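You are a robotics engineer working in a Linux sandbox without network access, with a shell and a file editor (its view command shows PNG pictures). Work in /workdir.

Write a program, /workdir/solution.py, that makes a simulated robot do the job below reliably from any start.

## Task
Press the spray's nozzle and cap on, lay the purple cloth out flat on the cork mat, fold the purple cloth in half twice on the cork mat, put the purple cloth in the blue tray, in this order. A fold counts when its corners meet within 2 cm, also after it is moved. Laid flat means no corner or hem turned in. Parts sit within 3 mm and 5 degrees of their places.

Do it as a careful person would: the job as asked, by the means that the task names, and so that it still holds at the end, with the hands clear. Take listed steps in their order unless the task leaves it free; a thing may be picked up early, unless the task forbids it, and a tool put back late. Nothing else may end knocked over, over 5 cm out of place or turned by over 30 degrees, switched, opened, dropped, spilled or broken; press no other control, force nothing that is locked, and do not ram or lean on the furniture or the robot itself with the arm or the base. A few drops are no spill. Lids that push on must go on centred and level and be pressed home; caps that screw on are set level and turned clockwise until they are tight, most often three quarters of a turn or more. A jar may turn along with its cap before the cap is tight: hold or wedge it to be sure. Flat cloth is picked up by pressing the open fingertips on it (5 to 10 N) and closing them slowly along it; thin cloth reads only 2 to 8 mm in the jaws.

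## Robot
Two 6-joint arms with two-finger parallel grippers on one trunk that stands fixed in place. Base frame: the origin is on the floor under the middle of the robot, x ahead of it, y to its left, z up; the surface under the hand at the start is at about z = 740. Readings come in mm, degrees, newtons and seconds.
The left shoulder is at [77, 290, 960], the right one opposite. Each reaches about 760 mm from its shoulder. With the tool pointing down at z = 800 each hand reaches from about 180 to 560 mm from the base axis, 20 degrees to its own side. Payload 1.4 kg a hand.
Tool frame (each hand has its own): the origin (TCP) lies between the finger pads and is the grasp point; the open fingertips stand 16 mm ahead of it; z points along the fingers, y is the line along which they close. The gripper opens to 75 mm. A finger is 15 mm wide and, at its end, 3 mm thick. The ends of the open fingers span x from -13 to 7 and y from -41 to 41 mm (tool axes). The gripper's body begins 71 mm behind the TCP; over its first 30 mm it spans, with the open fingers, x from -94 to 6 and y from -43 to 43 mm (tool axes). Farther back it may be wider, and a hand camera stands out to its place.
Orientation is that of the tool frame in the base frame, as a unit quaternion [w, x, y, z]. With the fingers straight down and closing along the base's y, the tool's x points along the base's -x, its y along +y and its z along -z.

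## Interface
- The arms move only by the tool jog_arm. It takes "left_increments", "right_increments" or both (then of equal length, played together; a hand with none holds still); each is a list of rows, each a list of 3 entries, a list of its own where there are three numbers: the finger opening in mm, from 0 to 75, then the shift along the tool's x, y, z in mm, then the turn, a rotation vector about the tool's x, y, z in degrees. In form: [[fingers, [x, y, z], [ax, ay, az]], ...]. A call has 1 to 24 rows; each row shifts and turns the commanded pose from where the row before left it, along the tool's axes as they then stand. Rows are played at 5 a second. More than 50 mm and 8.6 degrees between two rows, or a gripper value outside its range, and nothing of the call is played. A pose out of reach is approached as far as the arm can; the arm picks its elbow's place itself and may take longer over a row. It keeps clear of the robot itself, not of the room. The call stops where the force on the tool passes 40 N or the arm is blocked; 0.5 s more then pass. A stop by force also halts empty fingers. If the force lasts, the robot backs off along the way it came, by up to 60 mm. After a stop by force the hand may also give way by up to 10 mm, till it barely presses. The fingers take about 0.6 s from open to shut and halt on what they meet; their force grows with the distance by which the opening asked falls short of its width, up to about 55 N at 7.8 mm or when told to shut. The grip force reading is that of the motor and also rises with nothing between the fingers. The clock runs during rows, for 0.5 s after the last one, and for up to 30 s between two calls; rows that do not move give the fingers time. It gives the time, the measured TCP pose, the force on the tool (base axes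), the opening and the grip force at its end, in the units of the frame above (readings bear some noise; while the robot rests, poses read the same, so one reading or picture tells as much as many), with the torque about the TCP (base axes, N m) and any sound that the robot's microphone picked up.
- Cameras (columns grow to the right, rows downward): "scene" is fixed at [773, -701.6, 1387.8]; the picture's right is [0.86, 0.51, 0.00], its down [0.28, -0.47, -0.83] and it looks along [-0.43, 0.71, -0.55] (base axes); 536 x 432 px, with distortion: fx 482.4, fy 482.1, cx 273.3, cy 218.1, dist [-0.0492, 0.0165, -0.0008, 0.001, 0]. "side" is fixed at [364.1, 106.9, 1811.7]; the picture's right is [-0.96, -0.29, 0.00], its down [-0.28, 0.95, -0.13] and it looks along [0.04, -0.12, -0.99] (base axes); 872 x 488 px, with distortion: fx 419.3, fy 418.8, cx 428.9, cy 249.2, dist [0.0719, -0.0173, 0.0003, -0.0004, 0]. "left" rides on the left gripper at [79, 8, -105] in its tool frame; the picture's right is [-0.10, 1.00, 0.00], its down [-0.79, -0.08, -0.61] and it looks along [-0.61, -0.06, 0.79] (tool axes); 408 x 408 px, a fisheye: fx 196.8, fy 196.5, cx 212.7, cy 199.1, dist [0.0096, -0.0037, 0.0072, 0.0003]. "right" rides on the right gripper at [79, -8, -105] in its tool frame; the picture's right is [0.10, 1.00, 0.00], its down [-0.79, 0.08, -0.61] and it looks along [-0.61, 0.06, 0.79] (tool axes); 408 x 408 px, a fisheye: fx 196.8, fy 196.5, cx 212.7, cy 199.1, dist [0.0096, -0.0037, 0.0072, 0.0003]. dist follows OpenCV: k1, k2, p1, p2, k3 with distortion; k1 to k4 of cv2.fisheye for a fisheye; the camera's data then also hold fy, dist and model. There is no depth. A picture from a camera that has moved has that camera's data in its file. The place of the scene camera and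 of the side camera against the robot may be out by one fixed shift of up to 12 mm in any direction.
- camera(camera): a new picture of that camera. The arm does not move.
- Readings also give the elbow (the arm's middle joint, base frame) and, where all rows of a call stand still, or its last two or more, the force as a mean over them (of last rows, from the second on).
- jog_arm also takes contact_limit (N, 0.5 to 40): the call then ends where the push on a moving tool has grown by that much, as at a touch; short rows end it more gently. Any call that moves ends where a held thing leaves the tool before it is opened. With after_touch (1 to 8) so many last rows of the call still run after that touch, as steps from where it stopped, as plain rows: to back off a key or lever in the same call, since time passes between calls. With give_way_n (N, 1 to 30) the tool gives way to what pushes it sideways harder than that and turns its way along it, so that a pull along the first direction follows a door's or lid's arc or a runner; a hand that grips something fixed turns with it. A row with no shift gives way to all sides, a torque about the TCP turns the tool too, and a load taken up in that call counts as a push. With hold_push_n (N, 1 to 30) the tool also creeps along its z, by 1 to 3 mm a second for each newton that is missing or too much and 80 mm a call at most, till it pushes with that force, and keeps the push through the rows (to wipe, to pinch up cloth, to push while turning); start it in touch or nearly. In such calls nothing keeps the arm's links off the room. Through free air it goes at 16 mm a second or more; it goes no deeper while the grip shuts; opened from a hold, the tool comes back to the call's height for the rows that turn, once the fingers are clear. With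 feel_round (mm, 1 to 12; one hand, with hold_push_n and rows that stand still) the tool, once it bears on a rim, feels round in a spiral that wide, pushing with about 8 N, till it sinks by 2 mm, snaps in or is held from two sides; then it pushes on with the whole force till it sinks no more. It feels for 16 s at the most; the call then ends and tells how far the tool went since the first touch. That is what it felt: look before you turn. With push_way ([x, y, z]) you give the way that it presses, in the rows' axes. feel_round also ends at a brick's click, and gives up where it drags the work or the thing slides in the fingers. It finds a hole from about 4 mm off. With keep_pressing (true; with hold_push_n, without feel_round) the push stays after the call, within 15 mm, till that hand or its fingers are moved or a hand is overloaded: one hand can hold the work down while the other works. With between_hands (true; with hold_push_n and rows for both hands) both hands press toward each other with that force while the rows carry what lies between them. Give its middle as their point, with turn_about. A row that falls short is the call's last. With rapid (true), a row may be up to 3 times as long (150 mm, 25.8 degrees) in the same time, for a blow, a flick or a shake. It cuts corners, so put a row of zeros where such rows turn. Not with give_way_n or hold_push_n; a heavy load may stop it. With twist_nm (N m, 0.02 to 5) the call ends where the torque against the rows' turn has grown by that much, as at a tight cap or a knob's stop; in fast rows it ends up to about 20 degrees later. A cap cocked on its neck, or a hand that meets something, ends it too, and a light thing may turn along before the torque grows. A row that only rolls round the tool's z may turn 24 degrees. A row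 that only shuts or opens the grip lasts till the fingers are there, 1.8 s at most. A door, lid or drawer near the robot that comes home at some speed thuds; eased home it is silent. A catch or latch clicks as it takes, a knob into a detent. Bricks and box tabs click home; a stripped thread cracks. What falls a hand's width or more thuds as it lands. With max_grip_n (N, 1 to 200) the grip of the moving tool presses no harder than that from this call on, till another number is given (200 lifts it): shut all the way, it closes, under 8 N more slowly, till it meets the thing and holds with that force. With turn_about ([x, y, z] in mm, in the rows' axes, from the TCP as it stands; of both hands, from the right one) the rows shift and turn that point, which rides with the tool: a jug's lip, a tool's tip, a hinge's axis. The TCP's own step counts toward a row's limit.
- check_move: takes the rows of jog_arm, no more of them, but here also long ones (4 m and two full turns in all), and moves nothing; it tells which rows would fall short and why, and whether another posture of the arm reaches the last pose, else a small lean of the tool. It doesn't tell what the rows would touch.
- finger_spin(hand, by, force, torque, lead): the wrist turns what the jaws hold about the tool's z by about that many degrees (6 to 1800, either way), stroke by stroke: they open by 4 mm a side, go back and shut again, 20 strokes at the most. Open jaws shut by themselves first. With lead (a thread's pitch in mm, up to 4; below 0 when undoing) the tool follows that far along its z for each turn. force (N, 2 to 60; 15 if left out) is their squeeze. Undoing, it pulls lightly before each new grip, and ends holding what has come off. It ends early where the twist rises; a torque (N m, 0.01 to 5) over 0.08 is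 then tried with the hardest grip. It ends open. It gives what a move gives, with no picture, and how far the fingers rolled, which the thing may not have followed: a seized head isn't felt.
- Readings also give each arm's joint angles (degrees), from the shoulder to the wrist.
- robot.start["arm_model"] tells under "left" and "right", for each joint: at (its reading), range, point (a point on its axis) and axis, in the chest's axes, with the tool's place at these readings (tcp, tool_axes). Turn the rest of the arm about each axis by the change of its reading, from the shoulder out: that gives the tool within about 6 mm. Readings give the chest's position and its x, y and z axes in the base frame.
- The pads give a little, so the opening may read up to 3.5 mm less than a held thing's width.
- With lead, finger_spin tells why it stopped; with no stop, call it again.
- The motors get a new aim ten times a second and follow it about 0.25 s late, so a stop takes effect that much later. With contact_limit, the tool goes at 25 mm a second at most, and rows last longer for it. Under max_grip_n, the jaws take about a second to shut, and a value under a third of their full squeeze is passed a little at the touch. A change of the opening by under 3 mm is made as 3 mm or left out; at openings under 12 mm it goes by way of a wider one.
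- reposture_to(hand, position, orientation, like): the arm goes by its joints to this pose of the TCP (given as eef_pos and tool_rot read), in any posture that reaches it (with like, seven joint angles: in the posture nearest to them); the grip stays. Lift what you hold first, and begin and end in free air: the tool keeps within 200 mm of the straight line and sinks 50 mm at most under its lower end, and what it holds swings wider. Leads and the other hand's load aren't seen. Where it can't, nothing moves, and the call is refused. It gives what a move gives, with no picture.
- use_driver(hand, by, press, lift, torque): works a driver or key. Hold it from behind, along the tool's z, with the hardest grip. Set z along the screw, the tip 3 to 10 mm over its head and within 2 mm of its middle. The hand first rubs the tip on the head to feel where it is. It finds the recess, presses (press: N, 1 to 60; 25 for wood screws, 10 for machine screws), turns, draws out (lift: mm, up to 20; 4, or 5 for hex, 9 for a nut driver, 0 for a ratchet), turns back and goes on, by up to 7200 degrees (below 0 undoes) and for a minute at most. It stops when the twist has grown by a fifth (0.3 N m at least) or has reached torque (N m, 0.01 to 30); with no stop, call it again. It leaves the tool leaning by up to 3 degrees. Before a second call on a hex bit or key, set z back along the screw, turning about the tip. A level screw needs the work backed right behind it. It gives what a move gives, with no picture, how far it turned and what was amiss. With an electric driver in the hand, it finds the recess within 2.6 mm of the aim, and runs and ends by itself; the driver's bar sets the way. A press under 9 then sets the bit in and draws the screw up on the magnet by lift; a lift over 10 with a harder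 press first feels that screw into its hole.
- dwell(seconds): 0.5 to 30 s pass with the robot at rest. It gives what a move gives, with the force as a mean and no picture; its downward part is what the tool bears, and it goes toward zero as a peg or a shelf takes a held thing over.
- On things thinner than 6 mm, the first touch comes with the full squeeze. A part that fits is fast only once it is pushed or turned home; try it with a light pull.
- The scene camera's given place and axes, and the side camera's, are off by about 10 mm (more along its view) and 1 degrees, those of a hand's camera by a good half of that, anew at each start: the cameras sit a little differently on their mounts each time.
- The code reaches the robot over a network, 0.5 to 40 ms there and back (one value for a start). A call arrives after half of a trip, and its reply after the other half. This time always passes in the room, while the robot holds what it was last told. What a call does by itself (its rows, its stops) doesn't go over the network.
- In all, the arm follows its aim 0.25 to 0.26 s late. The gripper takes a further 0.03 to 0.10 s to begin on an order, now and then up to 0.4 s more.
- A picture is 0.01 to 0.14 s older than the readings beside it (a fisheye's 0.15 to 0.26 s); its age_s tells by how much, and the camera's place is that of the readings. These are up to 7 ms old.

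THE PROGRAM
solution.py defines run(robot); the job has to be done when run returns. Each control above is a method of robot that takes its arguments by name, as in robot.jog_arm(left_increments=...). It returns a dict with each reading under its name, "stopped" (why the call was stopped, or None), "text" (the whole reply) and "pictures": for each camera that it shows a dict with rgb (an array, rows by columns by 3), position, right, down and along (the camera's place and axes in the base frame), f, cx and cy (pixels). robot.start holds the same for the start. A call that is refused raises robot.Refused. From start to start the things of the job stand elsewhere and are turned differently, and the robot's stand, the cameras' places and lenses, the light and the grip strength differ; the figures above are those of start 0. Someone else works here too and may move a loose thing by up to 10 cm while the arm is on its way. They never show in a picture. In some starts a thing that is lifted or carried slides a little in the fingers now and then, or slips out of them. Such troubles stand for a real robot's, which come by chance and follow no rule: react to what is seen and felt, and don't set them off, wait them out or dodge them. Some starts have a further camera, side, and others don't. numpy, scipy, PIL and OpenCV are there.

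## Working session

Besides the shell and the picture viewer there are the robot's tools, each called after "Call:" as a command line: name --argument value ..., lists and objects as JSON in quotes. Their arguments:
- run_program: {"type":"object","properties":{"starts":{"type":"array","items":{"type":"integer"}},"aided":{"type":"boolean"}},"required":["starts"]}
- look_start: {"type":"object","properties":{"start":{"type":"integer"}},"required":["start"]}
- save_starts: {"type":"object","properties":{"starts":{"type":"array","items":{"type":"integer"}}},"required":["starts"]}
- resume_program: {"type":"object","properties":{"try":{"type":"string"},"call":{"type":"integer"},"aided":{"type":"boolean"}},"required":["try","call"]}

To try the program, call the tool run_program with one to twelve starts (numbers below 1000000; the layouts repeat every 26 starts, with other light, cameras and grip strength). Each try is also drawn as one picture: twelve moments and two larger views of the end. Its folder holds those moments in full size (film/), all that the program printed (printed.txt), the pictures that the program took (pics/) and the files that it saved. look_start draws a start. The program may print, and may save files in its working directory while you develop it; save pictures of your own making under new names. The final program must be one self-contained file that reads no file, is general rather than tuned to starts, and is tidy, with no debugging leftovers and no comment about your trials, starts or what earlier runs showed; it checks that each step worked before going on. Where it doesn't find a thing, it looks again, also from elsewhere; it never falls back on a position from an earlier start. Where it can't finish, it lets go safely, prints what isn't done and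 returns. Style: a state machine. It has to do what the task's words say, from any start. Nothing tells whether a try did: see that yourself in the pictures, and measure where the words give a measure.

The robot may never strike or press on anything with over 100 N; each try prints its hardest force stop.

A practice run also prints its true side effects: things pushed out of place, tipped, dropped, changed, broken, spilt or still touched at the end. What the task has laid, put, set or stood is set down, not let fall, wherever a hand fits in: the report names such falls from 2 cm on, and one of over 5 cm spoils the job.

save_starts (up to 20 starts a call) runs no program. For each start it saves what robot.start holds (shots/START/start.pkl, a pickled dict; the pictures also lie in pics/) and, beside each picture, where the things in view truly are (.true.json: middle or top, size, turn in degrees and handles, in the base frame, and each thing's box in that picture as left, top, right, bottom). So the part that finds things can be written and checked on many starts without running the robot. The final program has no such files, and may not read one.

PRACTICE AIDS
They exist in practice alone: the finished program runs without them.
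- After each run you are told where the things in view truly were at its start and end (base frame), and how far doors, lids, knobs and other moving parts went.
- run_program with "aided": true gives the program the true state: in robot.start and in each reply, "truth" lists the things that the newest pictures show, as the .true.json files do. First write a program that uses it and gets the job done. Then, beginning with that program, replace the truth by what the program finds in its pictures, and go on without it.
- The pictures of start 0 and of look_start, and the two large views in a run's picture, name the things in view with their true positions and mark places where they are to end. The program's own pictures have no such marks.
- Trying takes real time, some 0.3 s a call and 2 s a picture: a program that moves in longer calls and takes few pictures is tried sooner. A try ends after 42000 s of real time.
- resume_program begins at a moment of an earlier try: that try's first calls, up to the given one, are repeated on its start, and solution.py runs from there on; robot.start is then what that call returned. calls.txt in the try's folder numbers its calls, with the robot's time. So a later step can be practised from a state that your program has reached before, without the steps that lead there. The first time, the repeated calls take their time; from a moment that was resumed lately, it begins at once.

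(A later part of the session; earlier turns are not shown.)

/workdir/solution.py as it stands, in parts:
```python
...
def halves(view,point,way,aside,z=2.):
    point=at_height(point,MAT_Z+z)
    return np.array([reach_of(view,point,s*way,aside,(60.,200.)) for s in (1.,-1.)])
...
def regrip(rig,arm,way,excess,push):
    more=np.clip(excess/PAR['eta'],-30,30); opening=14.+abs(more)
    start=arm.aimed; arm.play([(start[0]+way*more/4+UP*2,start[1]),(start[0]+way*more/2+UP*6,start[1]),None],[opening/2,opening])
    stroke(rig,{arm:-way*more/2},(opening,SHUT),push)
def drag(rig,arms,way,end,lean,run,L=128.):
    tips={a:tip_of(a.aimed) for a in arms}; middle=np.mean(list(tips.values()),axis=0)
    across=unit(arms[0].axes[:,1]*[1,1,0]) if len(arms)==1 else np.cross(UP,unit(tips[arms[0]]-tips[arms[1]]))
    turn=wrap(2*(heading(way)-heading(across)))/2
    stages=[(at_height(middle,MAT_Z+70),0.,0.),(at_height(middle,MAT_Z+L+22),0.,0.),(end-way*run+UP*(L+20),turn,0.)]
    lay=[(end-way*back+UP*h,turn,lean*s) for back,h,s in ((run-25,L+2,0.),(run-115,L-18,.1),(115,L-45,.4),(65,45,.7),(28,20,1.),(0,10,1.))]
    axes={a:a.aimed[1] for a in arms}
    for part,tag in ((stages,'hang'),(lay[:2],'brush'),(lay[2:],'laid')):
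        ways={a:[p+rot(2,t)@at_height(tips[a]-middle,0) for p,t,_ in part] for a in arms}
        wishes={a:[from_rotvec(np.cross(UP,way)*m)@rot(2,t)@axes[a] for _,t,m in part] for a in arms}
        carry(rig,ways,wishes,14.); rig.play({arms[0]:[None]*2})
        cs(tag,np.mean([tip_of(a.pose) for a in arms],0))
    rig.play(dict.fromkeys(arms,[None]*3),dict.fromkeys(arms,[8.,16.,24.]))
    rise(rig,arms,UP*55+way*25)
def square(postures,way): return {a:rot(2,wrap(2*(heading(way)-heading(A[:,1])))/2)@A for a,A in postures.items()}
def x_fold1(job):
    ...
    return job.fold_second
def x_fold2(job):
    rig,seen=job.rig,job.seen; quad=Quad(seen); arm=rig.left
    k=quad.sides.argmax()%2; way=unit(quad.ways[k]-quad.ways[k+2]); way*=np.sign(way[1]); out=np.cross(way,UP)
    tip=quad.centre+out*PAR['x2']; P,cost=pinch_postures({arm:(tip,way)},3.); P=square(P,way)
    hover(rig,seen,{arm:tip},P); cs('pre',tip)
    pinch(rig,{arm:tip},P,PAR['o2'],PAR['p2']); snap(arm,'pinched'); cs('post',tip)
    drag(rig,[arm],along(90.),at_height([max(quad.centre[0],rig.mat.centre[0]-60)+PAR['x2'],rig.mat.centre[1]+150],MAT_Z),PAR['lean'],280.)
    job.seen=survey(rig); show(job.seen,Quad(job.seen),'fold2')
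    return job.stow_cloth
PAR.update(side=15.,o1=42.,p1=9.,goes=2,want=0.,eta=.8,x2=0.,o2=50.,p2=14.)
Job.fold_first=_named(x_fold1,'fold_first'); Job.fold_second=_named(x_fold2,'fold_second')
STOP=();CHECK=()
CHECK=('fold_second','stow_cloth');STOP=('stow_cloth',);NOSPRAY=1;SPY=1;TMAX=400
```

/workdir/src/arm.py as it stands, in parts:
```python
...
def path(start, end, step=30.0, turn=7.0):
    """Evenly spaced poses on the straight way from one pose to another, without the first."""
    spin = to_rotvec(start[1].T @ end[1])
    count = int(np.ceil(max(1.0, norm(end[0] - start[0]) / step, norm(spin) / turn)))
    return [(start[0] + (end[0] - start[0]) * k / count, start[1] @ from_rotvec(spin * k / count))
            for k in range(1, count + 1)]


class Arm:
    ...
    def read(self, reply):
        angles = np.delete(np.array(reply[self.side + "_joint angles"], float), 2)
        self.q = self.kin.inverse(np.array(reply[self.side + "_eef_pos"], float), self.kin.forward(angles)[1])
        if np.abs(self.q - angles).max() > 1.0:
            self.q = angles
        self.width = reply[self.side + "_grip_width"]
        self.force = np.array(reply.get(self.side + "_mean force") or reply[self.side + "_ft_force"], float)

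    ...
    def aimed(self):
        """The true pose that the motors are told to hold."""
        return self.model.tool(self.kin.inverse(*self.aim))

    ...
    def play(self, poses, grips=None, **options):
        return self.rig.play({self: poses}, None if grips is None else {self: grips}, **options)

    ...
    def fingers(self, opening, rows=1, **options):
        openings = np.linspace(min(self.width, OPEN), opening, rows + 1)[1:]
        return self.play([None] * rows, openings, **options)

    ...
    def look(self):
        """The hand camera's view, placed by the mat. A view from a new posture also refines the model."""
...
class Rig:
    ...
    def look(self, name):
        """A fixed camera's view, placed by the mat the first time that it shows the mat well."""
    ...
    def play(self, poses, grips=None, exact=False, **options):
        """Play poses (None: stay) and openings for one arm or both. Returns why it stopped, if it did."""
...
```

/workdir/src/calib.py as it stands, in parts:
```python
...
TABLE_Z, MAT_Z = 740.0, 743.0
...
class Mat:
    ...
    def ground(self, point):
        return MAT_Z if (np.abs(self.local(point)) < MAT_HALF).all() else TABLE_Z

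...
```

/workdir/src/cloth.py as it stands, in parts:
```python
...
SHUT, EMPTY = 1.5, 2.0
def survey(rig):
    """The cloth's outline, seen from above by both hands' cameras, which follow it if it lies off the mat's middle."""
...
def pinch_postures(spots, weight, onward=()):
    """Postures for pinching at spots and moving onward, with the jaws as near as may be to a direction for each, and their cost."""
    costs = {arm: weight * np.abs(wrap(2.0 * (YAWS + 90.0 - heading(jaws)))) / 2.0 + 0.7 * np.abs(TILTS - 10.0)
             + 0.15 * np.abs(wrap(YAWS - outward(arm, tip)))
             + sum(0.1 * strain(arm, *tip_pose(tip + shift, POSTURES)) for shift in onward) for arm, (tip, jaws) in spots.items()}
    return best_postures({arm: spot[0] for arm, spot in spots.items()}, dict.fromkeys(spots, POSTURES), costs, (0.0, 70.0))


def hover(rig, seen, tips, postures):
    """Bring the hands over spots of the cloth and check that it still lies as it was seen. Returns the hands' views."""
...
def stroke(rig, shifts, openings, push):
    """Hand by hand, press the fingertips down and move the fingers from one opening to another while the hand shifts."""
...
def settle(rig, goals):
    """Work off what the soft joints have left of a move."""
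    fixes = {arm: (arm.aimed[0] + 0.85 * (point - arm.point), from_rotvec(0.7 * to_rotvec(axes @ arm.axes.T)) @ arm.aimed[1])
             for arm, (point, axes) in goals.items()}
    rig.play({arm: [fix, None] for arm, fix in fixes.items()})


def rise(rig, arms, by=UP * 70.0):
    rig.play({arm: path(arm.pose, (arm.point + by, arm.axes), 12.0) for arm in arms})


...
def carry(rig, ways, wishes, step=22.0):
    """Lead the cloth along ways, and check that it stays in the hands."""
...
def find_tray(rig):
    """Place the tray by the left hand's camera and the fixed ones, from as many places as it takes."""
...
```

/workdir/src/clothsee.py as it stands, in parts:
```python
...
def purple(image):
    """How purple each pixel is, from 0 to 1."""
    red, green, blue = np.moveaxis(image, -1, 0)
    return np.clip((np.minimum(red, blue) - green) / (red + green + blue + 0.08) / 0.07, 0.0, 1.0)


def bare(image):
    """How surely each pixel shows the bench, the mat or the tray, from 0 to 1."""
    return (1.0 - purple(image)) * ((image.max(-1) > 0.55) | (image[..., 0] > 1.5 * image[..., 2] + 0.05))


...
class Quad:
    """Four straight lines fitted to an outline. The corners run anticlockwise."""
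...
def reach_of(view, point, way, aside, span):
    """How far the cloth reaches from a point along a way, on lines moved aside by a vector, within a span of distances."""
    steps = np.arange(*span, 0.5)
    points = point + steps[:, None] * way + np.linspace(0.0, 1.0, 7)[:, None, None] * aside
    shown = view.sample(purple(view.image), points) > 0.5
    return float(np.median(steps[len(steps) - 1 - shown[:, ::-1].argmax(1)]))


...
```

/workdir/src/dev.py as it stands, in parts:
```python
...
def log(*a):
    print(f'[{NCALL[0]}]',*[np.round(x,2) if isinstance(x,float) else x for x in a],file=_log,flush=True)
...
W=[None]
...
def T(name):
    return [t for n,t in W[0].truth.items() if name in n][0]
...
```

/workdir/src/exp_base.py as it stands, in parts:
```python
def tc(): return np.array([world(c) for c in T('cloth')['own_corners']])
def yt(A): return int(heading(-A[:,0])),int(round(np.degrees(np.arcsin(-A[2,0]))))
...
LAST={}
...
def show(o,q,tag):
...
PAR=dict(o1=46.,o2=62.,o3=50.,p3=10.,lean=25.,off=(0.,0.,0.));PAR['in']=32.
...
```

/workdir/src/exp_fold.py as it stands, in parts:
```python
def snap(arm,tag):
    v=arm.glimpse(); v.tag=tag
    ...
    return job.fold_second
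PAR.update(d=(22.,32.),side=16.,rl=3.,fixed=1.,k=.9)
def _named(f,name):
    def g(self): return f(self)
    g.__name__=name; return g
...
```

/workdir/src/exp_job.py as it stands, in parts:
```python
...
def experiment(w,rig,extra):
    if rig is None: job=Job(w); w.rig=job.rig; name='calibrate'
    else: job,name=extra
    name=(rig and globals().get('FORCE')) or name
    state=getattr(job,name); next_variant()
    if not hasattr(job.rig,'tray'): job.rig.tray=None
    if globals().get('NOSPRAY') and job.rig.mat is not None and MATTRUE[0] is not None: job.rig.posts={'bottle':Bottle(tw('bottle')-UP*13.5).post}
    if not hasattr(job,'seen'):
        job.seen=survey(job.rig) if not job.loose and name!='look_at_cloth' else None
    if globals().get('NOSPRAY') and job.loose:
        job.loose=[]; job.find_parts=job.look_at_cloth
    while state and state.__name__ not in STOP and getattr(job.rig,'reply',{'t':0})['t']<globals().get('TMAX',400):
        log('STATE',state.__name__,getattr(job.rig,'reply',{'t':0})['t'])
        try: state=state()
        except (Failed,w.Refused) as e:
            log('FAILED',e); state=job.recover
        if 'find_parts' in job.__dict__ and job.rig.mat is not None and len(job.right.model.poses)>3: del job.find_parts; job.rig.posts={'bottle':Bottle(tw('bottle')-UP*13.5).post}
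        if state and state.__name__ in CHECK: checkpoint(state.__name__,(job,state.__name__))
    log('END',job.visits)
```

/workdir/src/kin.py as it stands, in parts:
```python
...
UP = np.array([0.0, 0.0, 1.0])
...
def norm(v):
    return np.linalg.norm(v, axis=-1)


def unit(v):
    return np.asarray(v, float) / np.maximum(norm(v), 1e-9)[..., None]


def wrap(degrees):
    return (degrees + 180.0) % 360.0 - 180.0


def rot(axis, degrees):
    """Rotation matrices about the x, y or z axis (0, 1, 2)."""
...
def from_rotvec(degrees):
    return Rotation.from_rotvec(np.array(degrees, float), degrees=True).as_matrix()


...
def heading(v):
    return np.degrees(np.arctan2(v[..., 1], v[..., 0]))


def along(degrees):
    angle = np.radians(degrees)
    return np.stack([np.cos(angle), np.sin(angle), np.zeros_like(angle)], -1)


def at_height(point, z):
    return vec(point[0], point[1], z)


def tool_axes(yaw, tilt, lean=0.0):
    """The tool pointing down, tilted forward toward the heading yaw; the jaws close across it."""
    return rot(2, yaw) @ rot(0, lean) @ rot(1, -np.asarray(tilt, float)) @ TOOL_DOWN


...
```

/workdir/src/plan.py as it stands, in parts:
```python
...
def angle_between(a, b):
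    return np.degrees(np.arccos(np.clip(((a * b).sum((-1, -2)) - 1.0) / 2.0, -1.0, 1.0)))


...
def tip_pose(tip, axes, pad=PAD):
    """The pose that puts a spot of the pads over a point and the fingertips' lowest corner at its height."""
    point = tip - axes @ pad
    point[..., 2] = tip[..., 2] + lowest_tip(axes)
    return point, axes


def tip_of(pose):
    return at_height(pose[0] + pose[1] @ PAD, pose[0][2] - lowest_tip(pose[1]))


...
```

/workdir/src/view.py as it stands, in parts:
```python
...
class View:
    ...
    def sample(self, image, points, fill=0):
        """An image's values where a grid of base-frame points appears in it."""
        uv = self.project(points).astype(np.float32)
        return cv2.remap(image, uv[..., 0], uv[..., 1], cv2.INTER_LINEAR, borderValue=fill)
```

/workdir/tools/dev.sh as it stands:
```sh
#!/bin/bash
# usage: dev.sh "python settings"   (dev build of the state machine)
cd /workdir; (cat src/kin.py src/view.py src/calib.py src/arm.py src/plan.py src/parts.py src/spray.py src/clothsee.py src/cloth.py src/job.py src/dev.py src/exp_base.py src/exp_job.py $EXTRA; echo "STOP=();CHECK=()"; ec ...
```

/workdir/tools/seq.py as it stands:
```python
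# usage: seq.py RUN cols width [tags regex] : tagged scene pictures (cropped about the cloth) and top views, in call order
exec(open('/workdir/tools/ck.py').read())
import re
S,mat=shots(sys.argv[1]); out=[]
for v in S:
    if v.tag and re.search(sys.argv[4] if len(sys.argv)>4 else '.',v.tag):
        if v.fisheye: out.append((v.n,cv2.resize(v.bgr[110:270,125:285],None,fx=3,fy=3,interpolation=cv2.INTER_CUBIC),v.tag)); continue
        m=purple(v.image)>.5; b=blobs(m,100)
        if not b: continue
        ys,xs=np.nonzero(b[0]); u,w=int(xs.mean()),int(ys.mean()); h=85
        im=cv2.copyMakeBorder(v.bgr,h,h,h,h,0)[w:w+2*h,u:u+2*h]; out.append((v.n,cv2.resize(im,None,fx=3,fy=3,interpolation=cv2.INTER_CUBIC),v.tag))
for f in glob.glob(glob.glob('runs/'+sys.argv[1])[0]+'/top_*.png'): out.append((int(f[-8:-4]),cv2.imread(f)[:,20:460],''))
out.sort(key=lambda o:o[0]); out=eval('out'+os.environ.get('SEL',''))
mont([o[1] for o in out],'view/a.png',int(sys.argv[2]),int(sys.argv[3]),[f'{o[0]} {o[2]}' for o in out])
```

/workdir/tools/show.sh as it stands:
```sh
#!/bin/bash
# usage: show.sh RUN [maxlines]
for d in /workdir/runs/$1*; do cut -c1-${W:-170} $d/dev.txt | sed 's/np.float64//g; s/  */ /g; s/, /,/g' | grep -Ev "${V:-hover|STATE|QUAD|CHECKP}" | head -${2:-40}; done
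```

View /workdir/view/a.png

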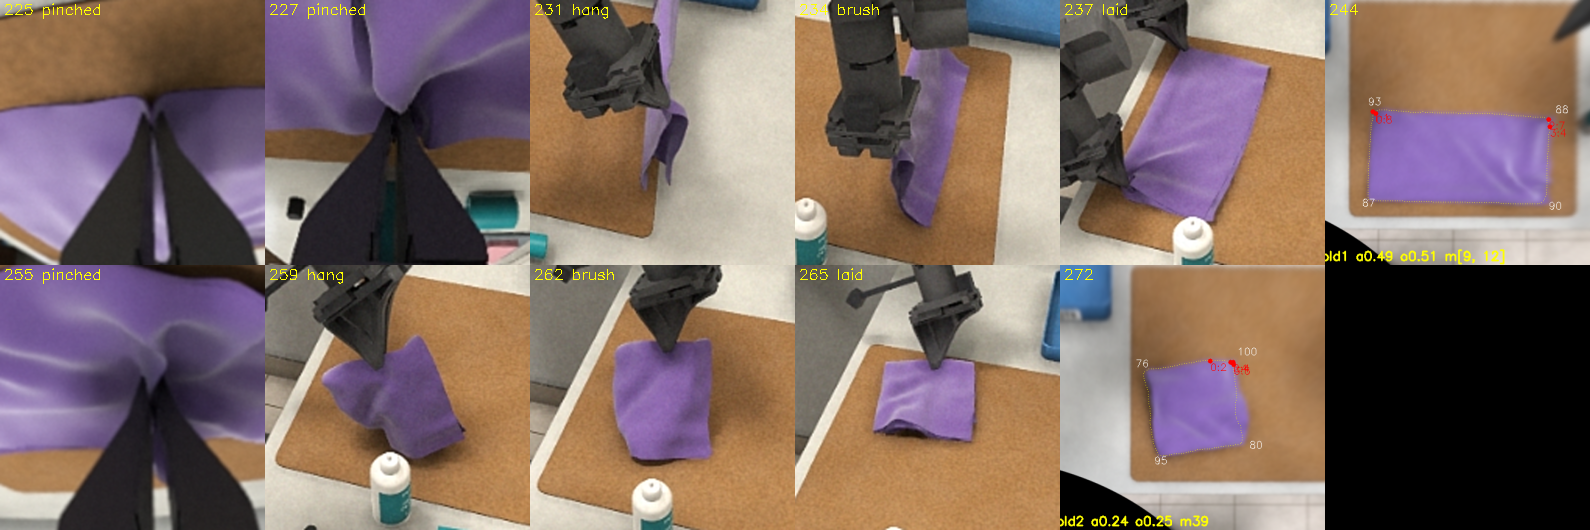

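```bash
cd /workdir && python3 - <<'E'
s=open('src/exp_fold2.py').read()
a=s.index("def drag("); b=s.index("def square(")
s=s[:a]+'''def rel(tag,arm,way):
    v=W[0].rig.look('scene'); v.tag=tag; d=tc()-at_height(tip_of(arm.pose),743); out=np.cross(way,UP)
    log('   ',tag,'along',(d@way).round().astype(int),'out',(d@out).round().astype(int),'z',d[:,2].round().astype(int),'r',norm(d[:,:2]).round().astype(int))
def drag(rig,arms,way,end,lean,run,L=125.,floor=0.,profile=None):
    tips={a:tip_of(a.aimed) for a in arms}; middle=np.mean(list(tips.values()),axis=0)
    across=unit(arms[0].axes[:,1]*[1,1,0]) if len(arms)==1 else np.cross(UP,unit(tips[arms[0]]-tips[arms[1]]))
    turn=wrap(2*(heading(way)-heading(across)))/2
    axes={a:a.aimed[1] for a in arms}
    if len(arms)==1 and profile: turn=wrap(heading(way)-heading(LAST['way']))
    stages=[(at_height(middle,MAT_Z+70),0.,0.),(at_height(middle,MAT_Z+L+25+floor),0.,0.)]
    stages+=[(p,turn*k/3,lean*k/3) for k in (1,2,3) for p in [stages[1][0]+(end-way*run+UP*(L+20+floor)-stages[1][0])*k/3]]
    lay=[(end-way*back+UP*h,turn,lean*s) for back,h,s in profile or ((run-20,L-5,1.),((run+70)/2,(L+55)/2,1.),(90,58,1.),(35,24,PAR['le']),(0,10,PAR['le']))]
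    for part,tag in ((stages,'hang'),(lay[:2],'brush'),(lay[2:],'laid')):
        ways={a:[p+rot(2,t)@at_height(tips[a]-middle,0) for p,t,_ in part] for a in arms}
        wishes={a:[from_rotvec(np.cross(UP,way)*m)@rot(2,t)@axes[a] for _,t,m in part] for a in arms}
        carry(rig,ways,wishes,14.); rig.play({arms[0]:[None]*2})
        rel(tag+str(int(angle_between(arms[0].axes,wishes[arms[0]][-1]))),arms[0],way)
    rig.play(dict.fromkeys(arms,[None]*3),dict.fromkeys(arms,[8.,16.,24.]))
    rise(rig,arms,UP*50+way*35); snap(arms[0],'free')
'''+s[b:]
a=s.index("def x_fold2("); b=s.index("PAR.update")
s=s[:a]+'''def x_fold2(job):
    rig,seen=job.rig,job.seen; quad=Quad(seen); arm=rig.left
    k=quad.sides.argmax()%2; way=unit(quad.ways[k]-quad.ways[k+2]); way*=np.sign(way[1]); out=np.cross(way,UP)
    tip=quad.centre+out*PAR['x2']; P,cost=pinch_postures({arm:(tip,way)},3.); P=square(P,way)
    hover(rig,seen,{arm:tip},P)
    goal={arm:tip_pose(tip-7*at_height(P[arm][:,2],0)+UP*14,P[arm])}
    arm.play(path(arm.aimed,goal[arm],15.)+[None],[PAR['o2']]); settle(rig,goal); settle(rig,goal); rel('pre',arm,way)
    h=halves(snap(arm,''),tip-out*20,way,out*40,4.); bias=h[0]-h[1]; log('   pre',yt(P[arm]),h)
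    stroke(rig,{arm:np.zeros(3)},(PAR['o2'],SHUT),PAR['p2'])
    for go in range(PAR['goes']+1):
        h=halves(snap(arm,'pinched'),tip_of(arm.pose)-out*20,way,out*40,4.); e=h[0]-h[1]-bias
        log('   post',h,round(e,1),'w',arm.width); rel('post',arm,way)
        if abs(e)<4 or go==PAR['goes']: break
        regrip(rig,arm,way,e,PAR['p2'])
    lane=unit(at_height(arm.kin.base-rig.mat.centre,0)); end=rig.mat.centre+lane*140
    drag(rig,[arm],lane,end,PAR['l2'],min(300.,720-norm((end-arm.kin.base)[:2]))); job.crease=end
    job.seen=survey(rig); show(job.seen,Quad(job.seen),'fold2')
    return job.stow_cloth
def x_stow(job):
    rig,seen=job.rig,job.seen; quad=Quad(seen); arm=rig.left; rig.tray=find_tray(rig)
    middles=quad.corners+quad.ways/2; k=norm(middles-job.crease).argmin(); way=unit(np.cross(quad.ways[k],UP)); LAST['way']=way
    edge=seen.points[np.argmin(norm(seen.points-middles[k]))]; d,m=PAR['d3'],PAR['m3']
    tip=edge-way*(d-m)/2; P,cost=pinch_postures({arm:(tip,way)},3.); P=square(P,way)
    hover(rig,seen,{arm:tip},P); snap(arm,'hover')
    goal={arm:tip_pose(tip-7*at_height(P[arm][:,2],0)+UP*22,P[arm])}
    arm.play(path(arm.aimed,goal[arm],15.)+[None],[d+m]); settle(rig,goal); rel('pre',arm,way)
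    stroke(rig,{arm:-way*(d+m)/2*PAR['pin']},(d+m,SHUT),PAR['p3']); snap(arm,'pinched'); log('   w',arm.width,yt(P[arm])); rel('post',arm,way)
    lane=-rig.tray.axes[:,0]
    drag(rig,[arm],lane,rig.tray.centre+lane*66,PAR['l3'],150.,floor=25.,profile=((140,125,1.),(95,85,1.),(55,50,1.),(20,22,1.),(0,13,1.)))
    job.seen=survey(rig); show(job.seen,Quad(job.seen),'tray')
'''+s[b:]
s=s.replace("o2=50.,p2=14.)","o2=44.,p2=18.,le=1.,l2=40.,l3=45.,d3=24.,m3=12.,pin=1.,p3=8.,lean=35.)")
s+="Job.stow_cloth=_named(x_stow,'stow_cloth')\n"
open('src/exp_fold2.py','w').write(s)
E
EXTRA="src/exp_fold2.py" tools/dev.sh "CHECK=('fold_second','stow_cloth');NOSPRAY=1;SPY=1;TMAX=480"
```

```text
(no output)
```

Call:
resume_program --try "030_start4" --call 245 --aided true

```text
start 4: the program ran to its end; ended at 529 s after 126 calls; force stops 0; side effects: none; picture: runs/031_start4/film.png
truly, at the start (base frame, mm): screen spray bottle middle [515.0, -283.0, 797.0], turned 98.0 degrees; black spray nozzle middle [438.0, -335.0, 748.0], turned 107.0 degrees; teal spray cap middle [590.0, -305.0, 753.0], turned -175.0 degrees; purple cloth middle [493.0, 298.0, 759.0], its own corners [[562.0, 332.0, 746.0], [539.0, 253.0, 741.0], [437.0, 276.0, 741.0], [420.0, 395.0, 741.0]], 26% lying open; cork mat top [538.0, -70.0, 743.0], turned -90.0 degrees; blue tray top [733.0, 260.0, 744.0], turned -90.0 degrees
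truly, at the end (base frame, mm): screen spray bottle middle [515.0, -283.0, 797.0], turned 98.0 degrees; black spray nozzle middle [438.0, -335.0, 748.0], turned 107.0 degrees; teal spray cap middle [590.0, -305.0, 753.0], turned -175.0 degrees; purple cloth middle [510.0, -55.0, 746.0], its own corners [[653.0, 83.0, 752.0], [650.0, -193.0, 746.0], [372.0, -195.0, 758.0], [375.0, 92.0, 746.0]], 91% lying open; cork mat top [538.0, -70.0, 743.0], turned -90.0 degrees; blue tray top [733.0, 260.0, 744.0], turned -90.0 degrees; new display middle [491.0, -456.0, 755.0], turned -90.0 degrees; small parts board middle [563.0, -456.0, 746.0], turned -90.0 degrees; blue tray middle [733.0, 260.0, 755.0], turned -90.0 degrees; cracked display middle [558.0, -607.0, 775.0], turned -90.0 degrees
```

```bash
cd /workdir && V='hover|STATE|TRUE' tools/show.sh 031 40; tools/py tools/seq.py 031_start4 7 230 'hang|brush|laid|pinched|free|hover'
```

```text
[258] pre along [ 141 147 -146 -148] out [70 73 68 56] z [8 1 7 4] r [158 164 161 158]
[260] pre (-1,25) [149. 147.5]
[263] post [177. 130.5] 45.0 w 2.2
[264] post along [ 126 143 -145 -142] out [63 63 62 50] z [9 1 8 7] r [141 156 158 151]
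[268] post [131. 130.] -0.5 w 2.2
[269] post along [ 129 145 -145 -141] out [59 59 56 46] z [8 1 8 7] r [142 157 155 148]
[273] hang22 along [-16 158 61 -23] out [ 66 135 -124 -10] z [3 1 7 1] r [ 68 208 138 25]
[276] brush1 along [ -94 63 -26 -109] out [ 56 136 -127 4] z [ 8 5 8 22] r [109 150 130 109]
[279] laid0 along [-122 -78 -187 -137] out [ 46 135 -121 31] z [13 4 13 16] r [130 156 222 140]
[288] QUAD fold2 area 0.32 sides [ 81.5 278. 169.5 206.4] gaps [ 1.5 7.1 7.3 17.8] wob 17.6
[288] MISS2 fold2 lean None max 278 first [[-17.0,-97.0,7.0],[52.0,151.0,-3.0]] second [[3.0,-22.0,2.0],[-67.0,-270.0,12.0]]
[289] CHECKPOINT stow_cloth t 401.3 call 289
[294] tray [197.5 331. ] [219. 218.] 0.0
[303] pre along [ -80 14 -240 -101] out [ 51 85 -28 50] z [ 9 1 14 10] r [ 94 86 242 112]
[306] w 1.8 (9,15)
[307] post along [ -59 35 -225 -74] out [ 51 82 -27 52] z [ 9 2 13 13] r [ 78 89 226 91]
[308] STOP jog_arm stopped in row 4 (left hand): the held thing left the tool; the commanded pose is now the measured one
[308] FAILED the cloth was not carried all the way (stopped in row 4 (left hand): the held thing left the tool; the commanded pose is now the measured one)
[315] QUAD look area 0.32 sides [ 82.6 279. 167.1 206. ] gaps [ 4.5 6.9 5.6 14.9] wob 16.3
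[315] choose 29 [(1,26),(2,29)]
[325] pinch [('l',[1.1,-13.5,0.0],2.6,(6.8)),('r',[3.0,10.7,0.2],3.0,(7.7))]
[334] spy hang [[151,-64,933],[270,88,1074],[264,-181,1064],[219,-145,818]]
[336] laid 1.0 -15.37 212.25 249.57 [((30,27),(7,50)),((-36,16),(-22,35))]
[338] spy laid [[468,-70,750],[640,78,777],[659,-165,780],[386,-159,744]]
[346] QUAD look area 0.64 sides [294.9 267.9 232.9 164.1] gaps [ 3.6 12.3 10.8 3.6] wob 16.2
[346] choose 11 [(3,28),(2,25)]
[356] pinch [('l',[9.6,-3.9,-0.3],3.0,(6.9)),('r',[4.3,4.2,-0.7],2.5,(5.1))]
[364] spy hang [[720,102,801],[732,-162,789],[711,-181,1067],[706,81,1034]]
[366] laid -1.0 83.73 246.43 274.36 [((-112,37),(-112,40)),((-76,43),(-75,45))]
[368] spy laid [[653,97,752],[647,-179,746],[409,-183,775],[404,99,749]]
[371] END {'finding the mat': 1,'laying the cloth flat': 8}
```

View /workdir/view/a.png

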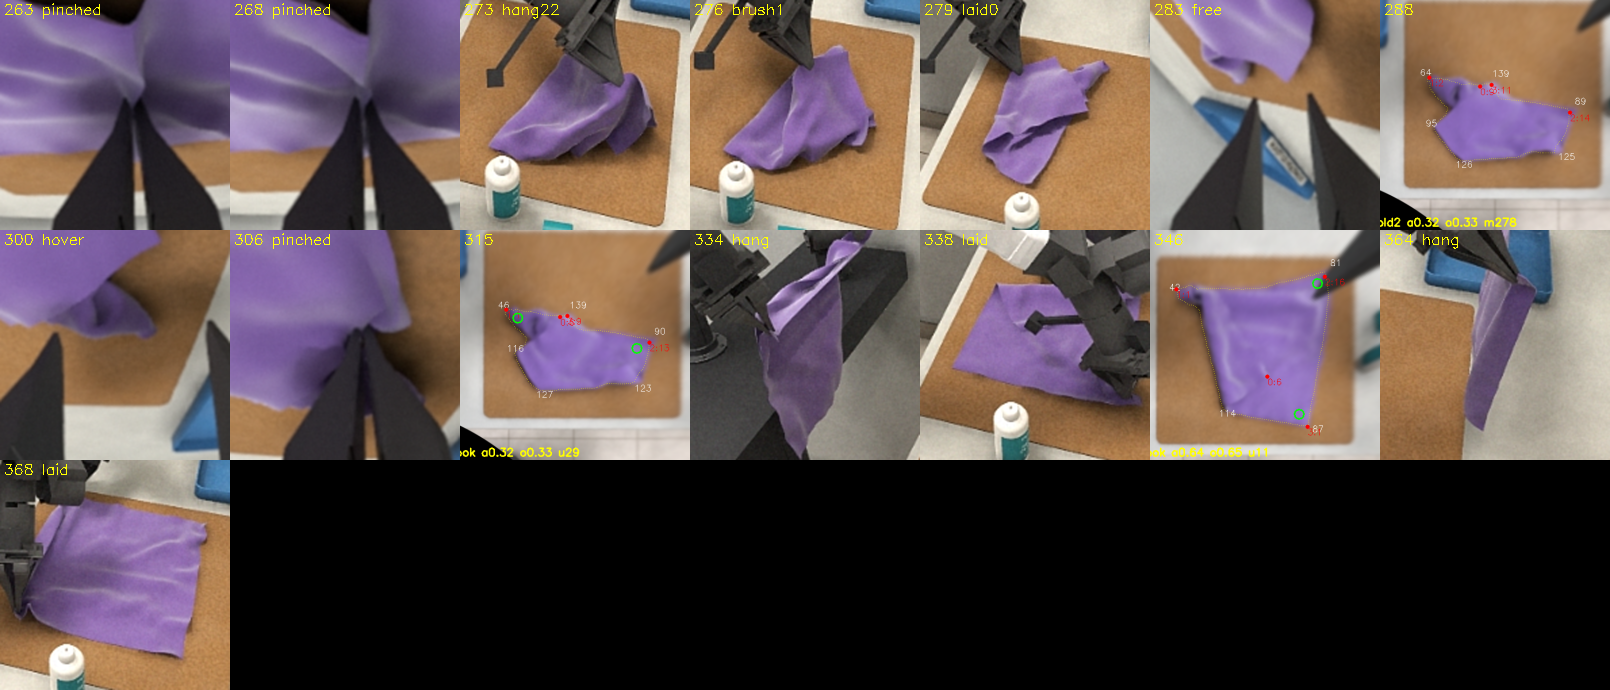

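```bash
cd /workdir
python3 - <<'E'
s=open('src/clothsee.py').read()
s=s.replace('''    shown = view.sample(purple(view.image), points) > 0.5
    return float(np.median(steps[len(steps) - 1 - shown[:, ::-1].argmax(1)]))''','''    ground = ndimage.uniform_filter1d(view.sample(bare(view.image), points), 5) > 0.5
    return float(np.median(steps[ground.argmax(1)]))''')
open('src/clothsee.py','w').write(s)
s=open('src/exp_fold2.py').read()
a=s.index("def x_fold2("); b=s.index("PAR.update")
s=s[:a]+'''def down(arm,tip,A,opening,h=14.):
    goal={arm:tip_pose(tip-7*at_height(A[:,2],0)+UP*h,A)}
    arm.play(path(arm.aimed,goal[arm],15.)+[None],[opening]); settle(arm.rig,goal); settle(arm.rig,goal)
def x_fold2(job):
    rig,seen=job.rig,job.seen; quad=Quad(seen); arm=rig.left
    k=quad.sides.argmax()%2; way=unit(quad.ways[k]-quad.ways[k+2]); way*=np.sign(way[1]); out=np.cross(way,UP)
    tip=quad.centre+out*PAR['x2']; P,cost=pinch_postures({arm:(tip,way)},3.); P=square(P,way)
    hover(rig,seen,{arm:tip},P); down(arm,tip,P[arm],PAR['o2']); rel('pre',arm,way)
    line=quad.centre+out*15
    h=halves(snap(arm,''),line,way,out*40,4.); bias=h[0]-h[1]; log('   pre',yt(P[arm]),h)
    if PAR['pre']:
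        down(arm,quad.centre-out*56,P[arm],PAR['pre']); stroke(rig,{arm:np.zeros(3)},(PAR['pre'],SHUT),8.); snap(arm,'pinched'); log('   w',arm.width); rel('precrease',arm,way)
        arm.fingers(PAR['o2'],2); rise(rig,[arm],UP*14); down(arm,tip,P[arm],PAR['o2'],16.)
    stroke(rig,{arm:np.zeros(3)},(PAR['o2'],SHUT),PAR['p2'])
    for go in range(PAR['goes']+1):
        h=halves(snap(arm,'pinched'),line+way*((tip_of(arm.pose)-tip)@way),way,out*40,4.); e=h[0]-h[1]-bias
        log('   post',h,round(e,1),'w',arm.width); rel('post',arm,way)
        if abs(e)<4 or go==PAR['goes']: break
        regrip(rig,arm,way,e,PAR['p2'])
    lane=along(PAR['lane']); end=at_height([min(rig.mat.centre[0],470.)-20,rig.mat.centre[1]+150],MAT_Z)
    drag(rig,[arm],lane,end,PAR['l2'],280.); job.crease=end
    job.seen=survey(rig); show(job.seen,Quad(job.seen),'fold2')
    return job.stow_cloth if job.seen.area<.29 else None
def x_stow(job):
    rig,seen=job.rig,job.seen; quad=Quad(seen); arm=rig.left; rig.tray=tray=find_tray(rig)
    middles=quad.corners+quad.ways/2; k=norm(middles-job.crease).argmin(); way=unit(np.cross(quad.ways[k],UP))
    edge=seen.points[np.argmin(norm(seen.points-middles[k]))]; d,m=PAR['d3'],PAR['m3']
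    tip=edge-way*(d-m)/2; A=tool_axes(heading(way)-90,25.); P={arm:A}
    hover(rig,seen,{arm:tip},P); snap(arm,'hover'); down(arm,tip,A,d+m,22.); rel('pre',arm,way)
    stroke(rig,{arm:-way*(d+m)/2*PAR['pin']},(d+m,SHUT),PAR['p3']); snap(arm,'pinched'); log('   w',arm.width,yt(A)); rel('post',arm,way)
    lane=tray.axes[:,1]; mid=tray.centre-tray.axes[:,0]*15; a=tip_of(arm.aimed); e=mid-lane*90; t=np.linspace(0,1,9)[1:,None]
    b,c=a+way*15,e-lane*70
    pts=list(at_height((1-t)**3*a+3*t*(1-t)**2*b+3*t*t*(1-t)*c+t**3*e,MAT_Z+PAR['h3']))+[mid+lane*y+UP*z for y,z in ((-40,PAR['h3']),(10,50),(45,30),(66,14))]
    yaws=[heading(way)-90]+[heading(q-p)-90 for p,q in zip([a]+pts,pts)]; yaws=ndimage.gaussian_filter1d(np.array(yaws),1.5,mode='nearest')[1:]*PAR['follow']
    wishes=[tool_axes(y,np.clip((norm((p-arm.kin.base)[:2])-470)/4.2,25,52)) for p,y in zip(pts,yaws)]
    for i,j in ((0,4),(4,8),(8,10),(10,12)):
        carry(rig,{arm:pts[i:j]},{arm:wishes[i:j]},14.); rel('tow'+str(int(angle_between(arm.axes,wishes[j-1]))),arm,lane)
    arm.play([None]*3,[8.,16.,24.]); rise(rig,[arm],UP*60); snap(arm,'free'); rel('end',arm,lane)
    C=tc(); log('   FINAL',norm(C[:,None]-C).max().round(),T('cloth')['lies_open'])
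'''+s[b:]
s=s.replace("o2=44.,p2=18.,","o2=56.,p2=9.,pre=0,lane=105.,h3=58.,follow=.7,")
open('src/exp_fold2.py','w').write(s)
s=open('src/exp_job.py').read()
s=s.replace("log('FAILED',e); state=job.recover","log('FAILED',e); state=None if globals().get('NOREC') else job.recover")
open('src/exp_job.py','w').write(s)
E
grep -n "def at_height" -A4 src/kin.py; EXTRA="src/exp_fold2.py" tools/dev.sh "CHECK=('fold_second','stow_cloth');NOSPRAY=1;NOREC=1;SPY=1;TMAX=480;TAG='e';VARIANTS=[dict(x2=-25.),dict(pre=40.,o2=52.)]"
```

```text
64:def at_height(point, z):
65-    return vec(point[0], point[1], z)
66-
67-
68-def tool_axes(yaw, tilt, lean=0.0):
```

Call:
resume_program --try "030_start4" --call 245 --aided true

```text
start 4: the program ran to its end; ended at 427 s after 67 calls; force stops 0; side effects: cl cloth is still touched; picture: runs/032_start4/film.png
truly, at the start (base frame, mm): screen spray bottle middle [515.0, -283.0, 797.0], turned 98.0 degrees; black spray nozzle middle [438.0, -335.0, 748.0], turned 107.0 degrees; teal spray cap middle [590.0, -305.0, 753.0], turned -175.0 degrees; purple cloth middle [493.0, 298.0, 759.0], its own corners [[562.0, 332.0, 746.0], [539.0, 253.0, 741.0], [437.0, 276.0, 741.0], [420.0, 395.0, 741.0]], 26% lying open; cork mat top [538.0, -70.0, 743.0], turned -90.0 degrees; blue tray top [733.0, 260.0, 744.0], turned -90.0 degrees
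truly, at the end (base frame, mm): screen spray bottle middle [515.0, -283.0, 797.0], turned 98.0 degrees; black spray nozzle middle [438.0, -335.0, 748.0], turned 107.0 degrees; teal spray cap middle [590.0, -305.0, 753.0], turned -175.0 degrees; purple cloth middle [480.0, 26.0, 751.0], its own corners [[544.0, -19.0, 744.0], [517.0, -19.0, 744.0], [547.0, -47.0, 744.0], [550.0, -33.0, 749.0]], 25% lying open; cork mat top [538.0, -70.0, 743.0], turned -90.0 degrees; blue tray top [733.0, 260.0, 744.0], turned -90.0 degrees; blue tray middle [733.0, 260.0, 755.0], turned -90.0 degrees; new display middle [491.0, -456.0, 755.0], turned -90.0 degrees; small parts board middle [563.0, -456.0, 746.0], turned -90.0 degrees
EXC ay has an inhomogeneous shape after 1 dimensions. The detected shape was (3,) + inhomogeneous part.
```

Call:
resume_program --try "030_start4" --call 245 --aided true

```text
start 4: the program ran to its end; ended at 432 s after 74 calls; force stops 0; side effects: cl cloth is still touched; picture: runs/033_start4/film.png
truly, at the start (base frame, mm): screen spray bottle middle [515.0, -283.0, 797.0], turned 98.0 degrees; black spray nozzle middle [438.0, -335.0, 748.0], turned 107.0 degrees; teal spray cap middle [590.0, -305.0, 753.0], turned -175.0 degrees; purple cloth middle [493.0, 298.0, 759.0], its own corners [[562.0, 332.0, 746.0], [539.0, 253.0, 741.0], [437.0, 276.0, 741.0], [420.0, 395.0, 741.0]], 26% lying open; cork mat top [538.0, -70.0, 743.0], turned -90.0 degrees; blue tray top [733.0, 260.0, 744.0], turned -90.0 degrees
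truly, at the end (base frame, mm): screen spray bottle middle [515.0, -283.0, 797.0], turned 98.0 degrees; black spray nozzle middle [438.0, -335.0, 748.0], turned 107.0 degrees; teal spray cap middle [590.0, -305.0, 753.0], turned -175.0 degrees; purple cloth middle [470.0, 21.0, 755.0], its own corners [[501.0, -32.0, 744.0], [541.0, -44.0, 744.0], [542.0, -46.0, 745.0], [535.0, -34.0, 751.0]], 22% lying open; cork mat top [538.0, -70.0, 743.0], turned -90.0 degrees; blue tray top [733.0, 260.0, 744.0], turned -90.0 degrees; blue tray middle [733.0, 260.0, 755.0], turned -90.0 degrees; new display middle [491.0, -456.0, 755.0], turned -90.0 degrees; small parts board middle [563.0, -456.0, 746.0], turned -90.0 degrees
EXC ay has an inhomogeneous shape after 1 dimensions. The detected shape was (3,) + inhomogeneous part.
```

```bash
cd /workdir && for r in 032 033; do V='hover|STATE|TRUE|CHECK|END|tray' tools/show.sh $r 28; tools/py tools/seq.py ${r}_start4 7 230 'hang|brush|laid|pinched|free|hover|tow|end'; cp view/a.png /tmp/$r.png; done; python3 -c "
import cv2,numpy as np
cv2.imwrite('view/a.png',np.vstack([cv2.imread('/tmp/032.png'),cv2.imread('/tmp/033.png')]))"
```

```text
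[245] VARIANT {'x2': -25.0}
[258] pre along [ 139 144 -148 -150] out [ 97 100 96 84] z [8 1 7 4] r [169 175 176 172]
[260] pre (-1,20) [147. 122.5]
[263] post [66.5 72.5] -30.5 w 8.2
[264] post along [ 124 141 -141 -144] out [85 87 83 71] z [9 1 8 5] r [150 165 164 161]
[268] post [70.5 71. ] -25.0 w 3.2
[269] post along [ 121 141 -140 -142] out [82 80 80 69] z [8 1 8 5] r [146 162 162 158]
[273] post [82.5 71.5] -13.5 w 3.2
[274] post along [ 121 140 -141 -143] out [84 81 81 71] z [9 1 8 5] r [147 162 163 159]
[277] hang8 along [35 42 30 13] out [55 43 40 45] z [9 1 1 1] r [65 60 50 47]
[280] brush2 along [-68 -61 -73 -90] out [56 42 40 45] z [1 1 1 1] r [ 88 74 84 101]
[283] laid1 along [-121 -115 -150 -140] out [63 36 59 65] z [1 1 1 4] r [136 120 161 154]
[292] QUAD fold2 area 0.24 sides [147.7 165.3 141. 137.4] gaps [ 5.4 11.7 9.6 2.6] wob 7.7
[292] MISS2 fold2 lean None max 41 first [[27.0,1.0,0.0],[3.0,11.0,3.0]] second [[7.0,-18.0,3.0],[31.0,-28.0,0.0]]
[308] pre along [-126 -122 -155 -144] out [53 26 53 57] z [1 1 1 4] r [136 125 163 155]
[311] w 2.0 (8,25)
[312] post along [-113 -109 -141 -128] out [51 24 50 55] z [1 1 1 6] r [124 112 150 139]
[312] Traceback (most recent call last):
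 File "solution.py",line 1997,in run
 try: experiment(W[0],rig,extra)
 ~~~~~~~~~~^^^^^^^^^^^^^^^^
 File "solution.py",line 2072,in experiment
 try: state=state()
 ~~~~~^^
 File "solution.py",line 2081,in g
 def g(self): return f(self)
 ~^^^^^^
 File "solution.py",line 2169,in x_stow
[245] VARIANT {'pre': 40.0,'o2': 52.0}
[258] pre along [ 138 144 -149 -151] out [72 75 71 59] z [8 1 7 4] r [156 162 165 162]
[260] pre (-1,25) [146. 126.5]
[266] w 2.8
[267] precrease along [ 140 147 -142 -144] out [108 110 114 102] z [7 1 8 5] r [177 184 182 176]
[275] post [122. 97.5] 5.0 w 3.2
[276] post along [ 119 134 -136 -132] out [63 63 58 46] z [ 8 1 10 6] r [135 148 148 140]
[280] post [124. 102.5] 2.0 w 3.1
[281] post along [ 120 135 -137 -133] out [62 61 55 44] z [ 8 1 10 6] r [135 148 148 140]
[284] hang2 along [ 34 17 6 -21] out [45 53 44 39] z [14 4 1 3] r [57 56 45 44]
[287] brush2 along [ -69 -81 -97 -111] out [45 51 56 45] z [1 1 1 9] r [ 82 95 112 120]
[290] laid0 along [-118 -140 -141 -129] out [17 50 50 46] z [1 1 2 8] r [119 149 149 137]
[299] QUAD fold2 area 0.22 sides [128.7 148.7 142.5 143.9] gaps [ 4.9 1.9 10.5 12.2] wob 8.3
[299] MISS2 fold2 lean None max 43 first [[-40.0,12.0,0.0],[-7.0,11.0,5.0]] second [[34.0,-3.0,6.0],[1.0,-2.0,1.0]]
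[315] pre along [-130 -148 -150 -138] out [24 61 62 57] z [1 1 2 7] r [132 161 163 150]
[318] w 1.9 (9,25)
[319] post along [-118 -136 -139 -126] out [24 62 62 57] z [1 1 2 8] r [120 150 152 138]
[319] Traceback (most recent call last):
 File "solution.py",line 1997,in run
 try: experiment(W[0],rig,extra)
 ~~~~~~~~~~^^^^^^^^^^^^^^^^
 File "solution.py",line 2072,in experiment
 try: state=state()
 ~~~~~^^
 File "solution.py",line 2081,in g
 def g(self): return f(self)
 ~^^^^^^
 File "solution.py",line 2169,in x_stow
```

View /workdir/view/a.png

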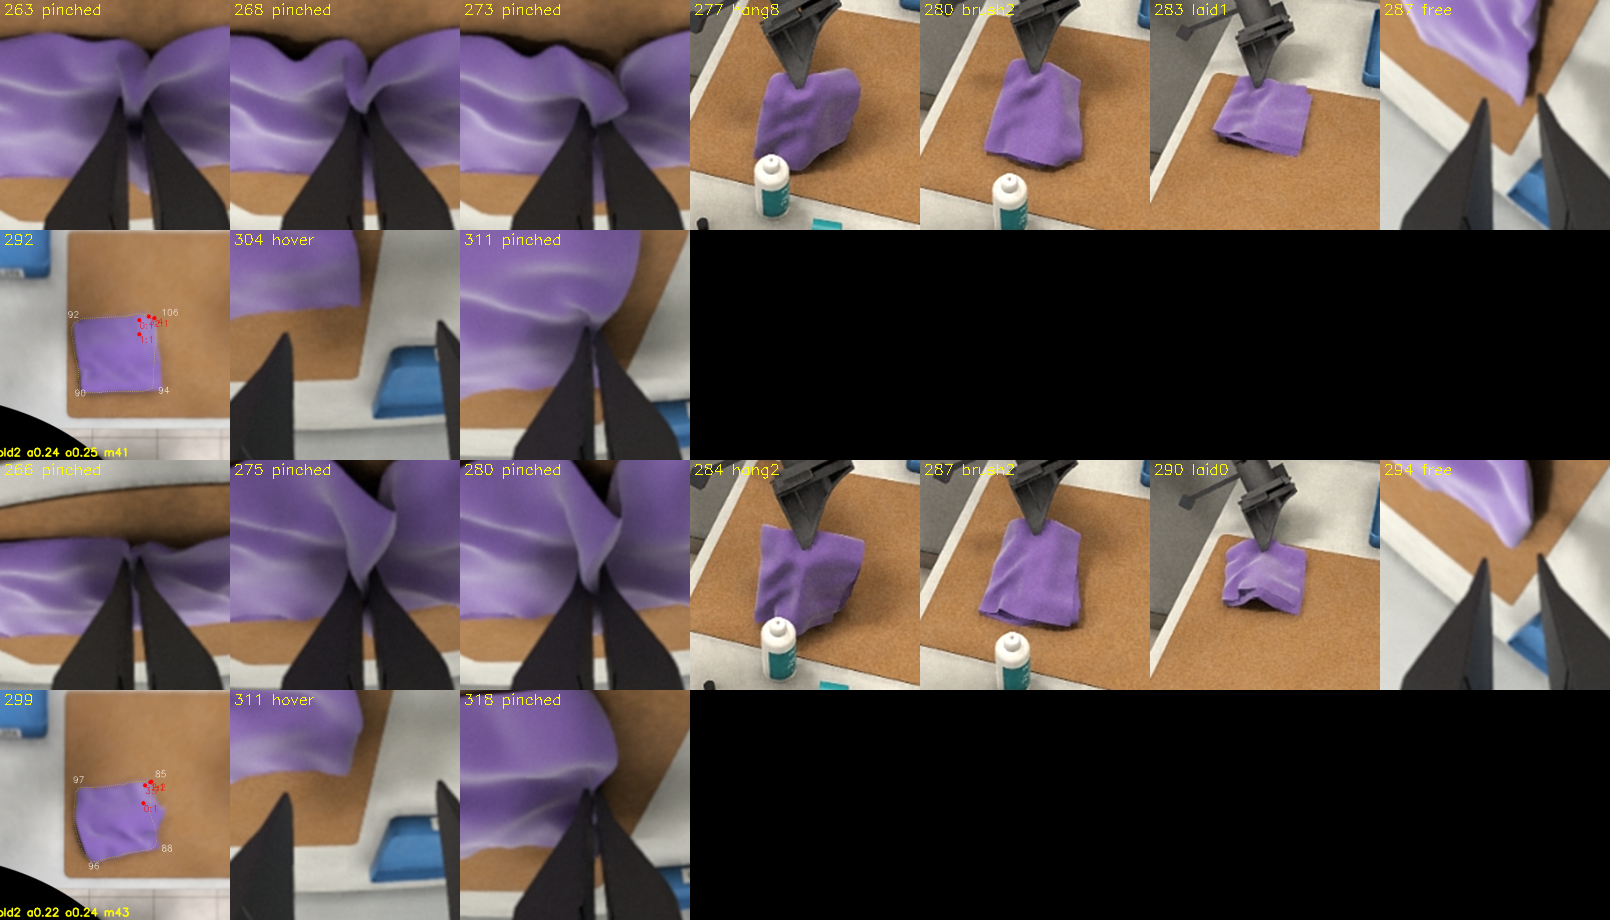

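```bash
cd /workdir
python3 - <<'E'
s=open('src/clothsee.py').read()
s=s.replace('''    ground = ndimage.uniform_filter1d(view.sample(bare(view.image), points), 5) > 0.5
    return float(np.median(steps[ground.argmax(1)]))''','''    red, _, blue = np.moveaxis(view.image, -1, 0)
    cork = view.sample((red - blue) / (red + blue + 0.05), points) > 0.12
    return float(np.median(steps[cork.argmax(1)]))''')
open('src/clothsee.py','w').write(s)
s=open('src/exp_fold2.py').read()
s=s.replace("pts=list(at_height((1-t)**3*a+3*t*(1-t)**2*b+3*t*t*(1-t)*c+t**3*e,MAT_Z+PAR['h3']))","pts=[at_height(p,MAT_Z+PAR['h3']) for p in (1-t)**3*a+3*t*(1-t)**2*b+3*t*t*(1-t)*c+t**3*e]")
s=s.replace("drag(rig,[arm],lane,end,PAR['l2'],280.)","drag(rig,[arm],lane,end,PAR['l2'],280.,L=PAR['L2'],roll=PAR['roll'])")
s=s.replace("floor=0.,profile=None):","floor=0.,profile=None,roll=0.):")
s=s.replace("from_rotvec(np.cross(UP,way)*m)@rot(2,t)@axes[a] for _,t,m in part]","from_rotvec(np.cross(UP,way)*m)@rot(2,t)@axes[a]@rot(1,-roll*np.clip((p[2]-MAT_Z-20)/70,0,1)*np.sign((axes[a]@rot(1,-5))[2,2]-axes[a][2,2])) for p,t,m in part]")
s=s.replace("PAR.update(","PAR.update(L2=160.,roll=0.,")
open('src/exp_fold2.py','w').write(s)
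E
EXTRA="src/exp_fold2.py" tools/dev.sh "CHECK=('fold_second','stow_cloth');NOSPRAY=1;NOREC=1;SPY=1;TMAX=480;TAG='f';VARIANTS=[dict(pre=40.,o2=52.,x2=25.,roll=8.,L2=150.)]"
```

```text
(no output)
```

Call:
resume_program --try "030_start4" --call 245 --aided true

```text
start 4: the program ran to its end; ended at 430 s after 71 calls; force stops 0; side effects: cl cloth is still touched; picture: runs/034_start4/film.png
truly, at the start (base frame, mm): screen spray bottle middle [515.0, -283.0, 797.0], turned 98.0 degrees; black spray nozzle middle [438.0, -335.0, 748.0], turned 107.0 degrees; teal spray cap middle [590.0, -305.0, 753.0], turned -175.0 degrees; purple cloth middle [493.0, 298.0, 759.0], its own corners [[562.0, 332.0, 746.0], [539.0, 253.0, 741.0], [437.0, 276.0, 741.0], [420.0, 395.0, 741.0]], 26% lying open; cork mat top [538.0, -70.0, 743.0], turned -90.0 degrees; blue tray top [733.0, 260.0, 744.0], turned -90.0 degrees
truly, at the end (base frame, mm): screen spray bottle middle [515.0, -283.0, 797.0], turned 98.0 degrees; black spray nozzle middle [438.0, -335.0, 748.0], turned 107.0 degrees; teal spray cap middle [590.0, -305.0, 753.0], turned -175.0 degrees; purple cloth middle [534.0, 63.0, 763.0], its own corners [[533.0, -9.0, 744.0], [512.0, -28.0, 750.0], [502.0, -28.0, 752.0], [508.0, -18.0, 753.0]], 23% lying open; cork mat top [538.0, -70.0, 743.0], turned -90.0 degrees; blue tray top [733.0, 260.0, 744.0], turned -90.0 degrees; blue tray middle [733.0, 260.0, 755.0], turned -90.0 degrees; new display middle [491.0, -456.0, 755.0], turned -90.0 degrees; small parts board middle [563.0, -456.0, 746.0], turned -90.0 degrees
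```

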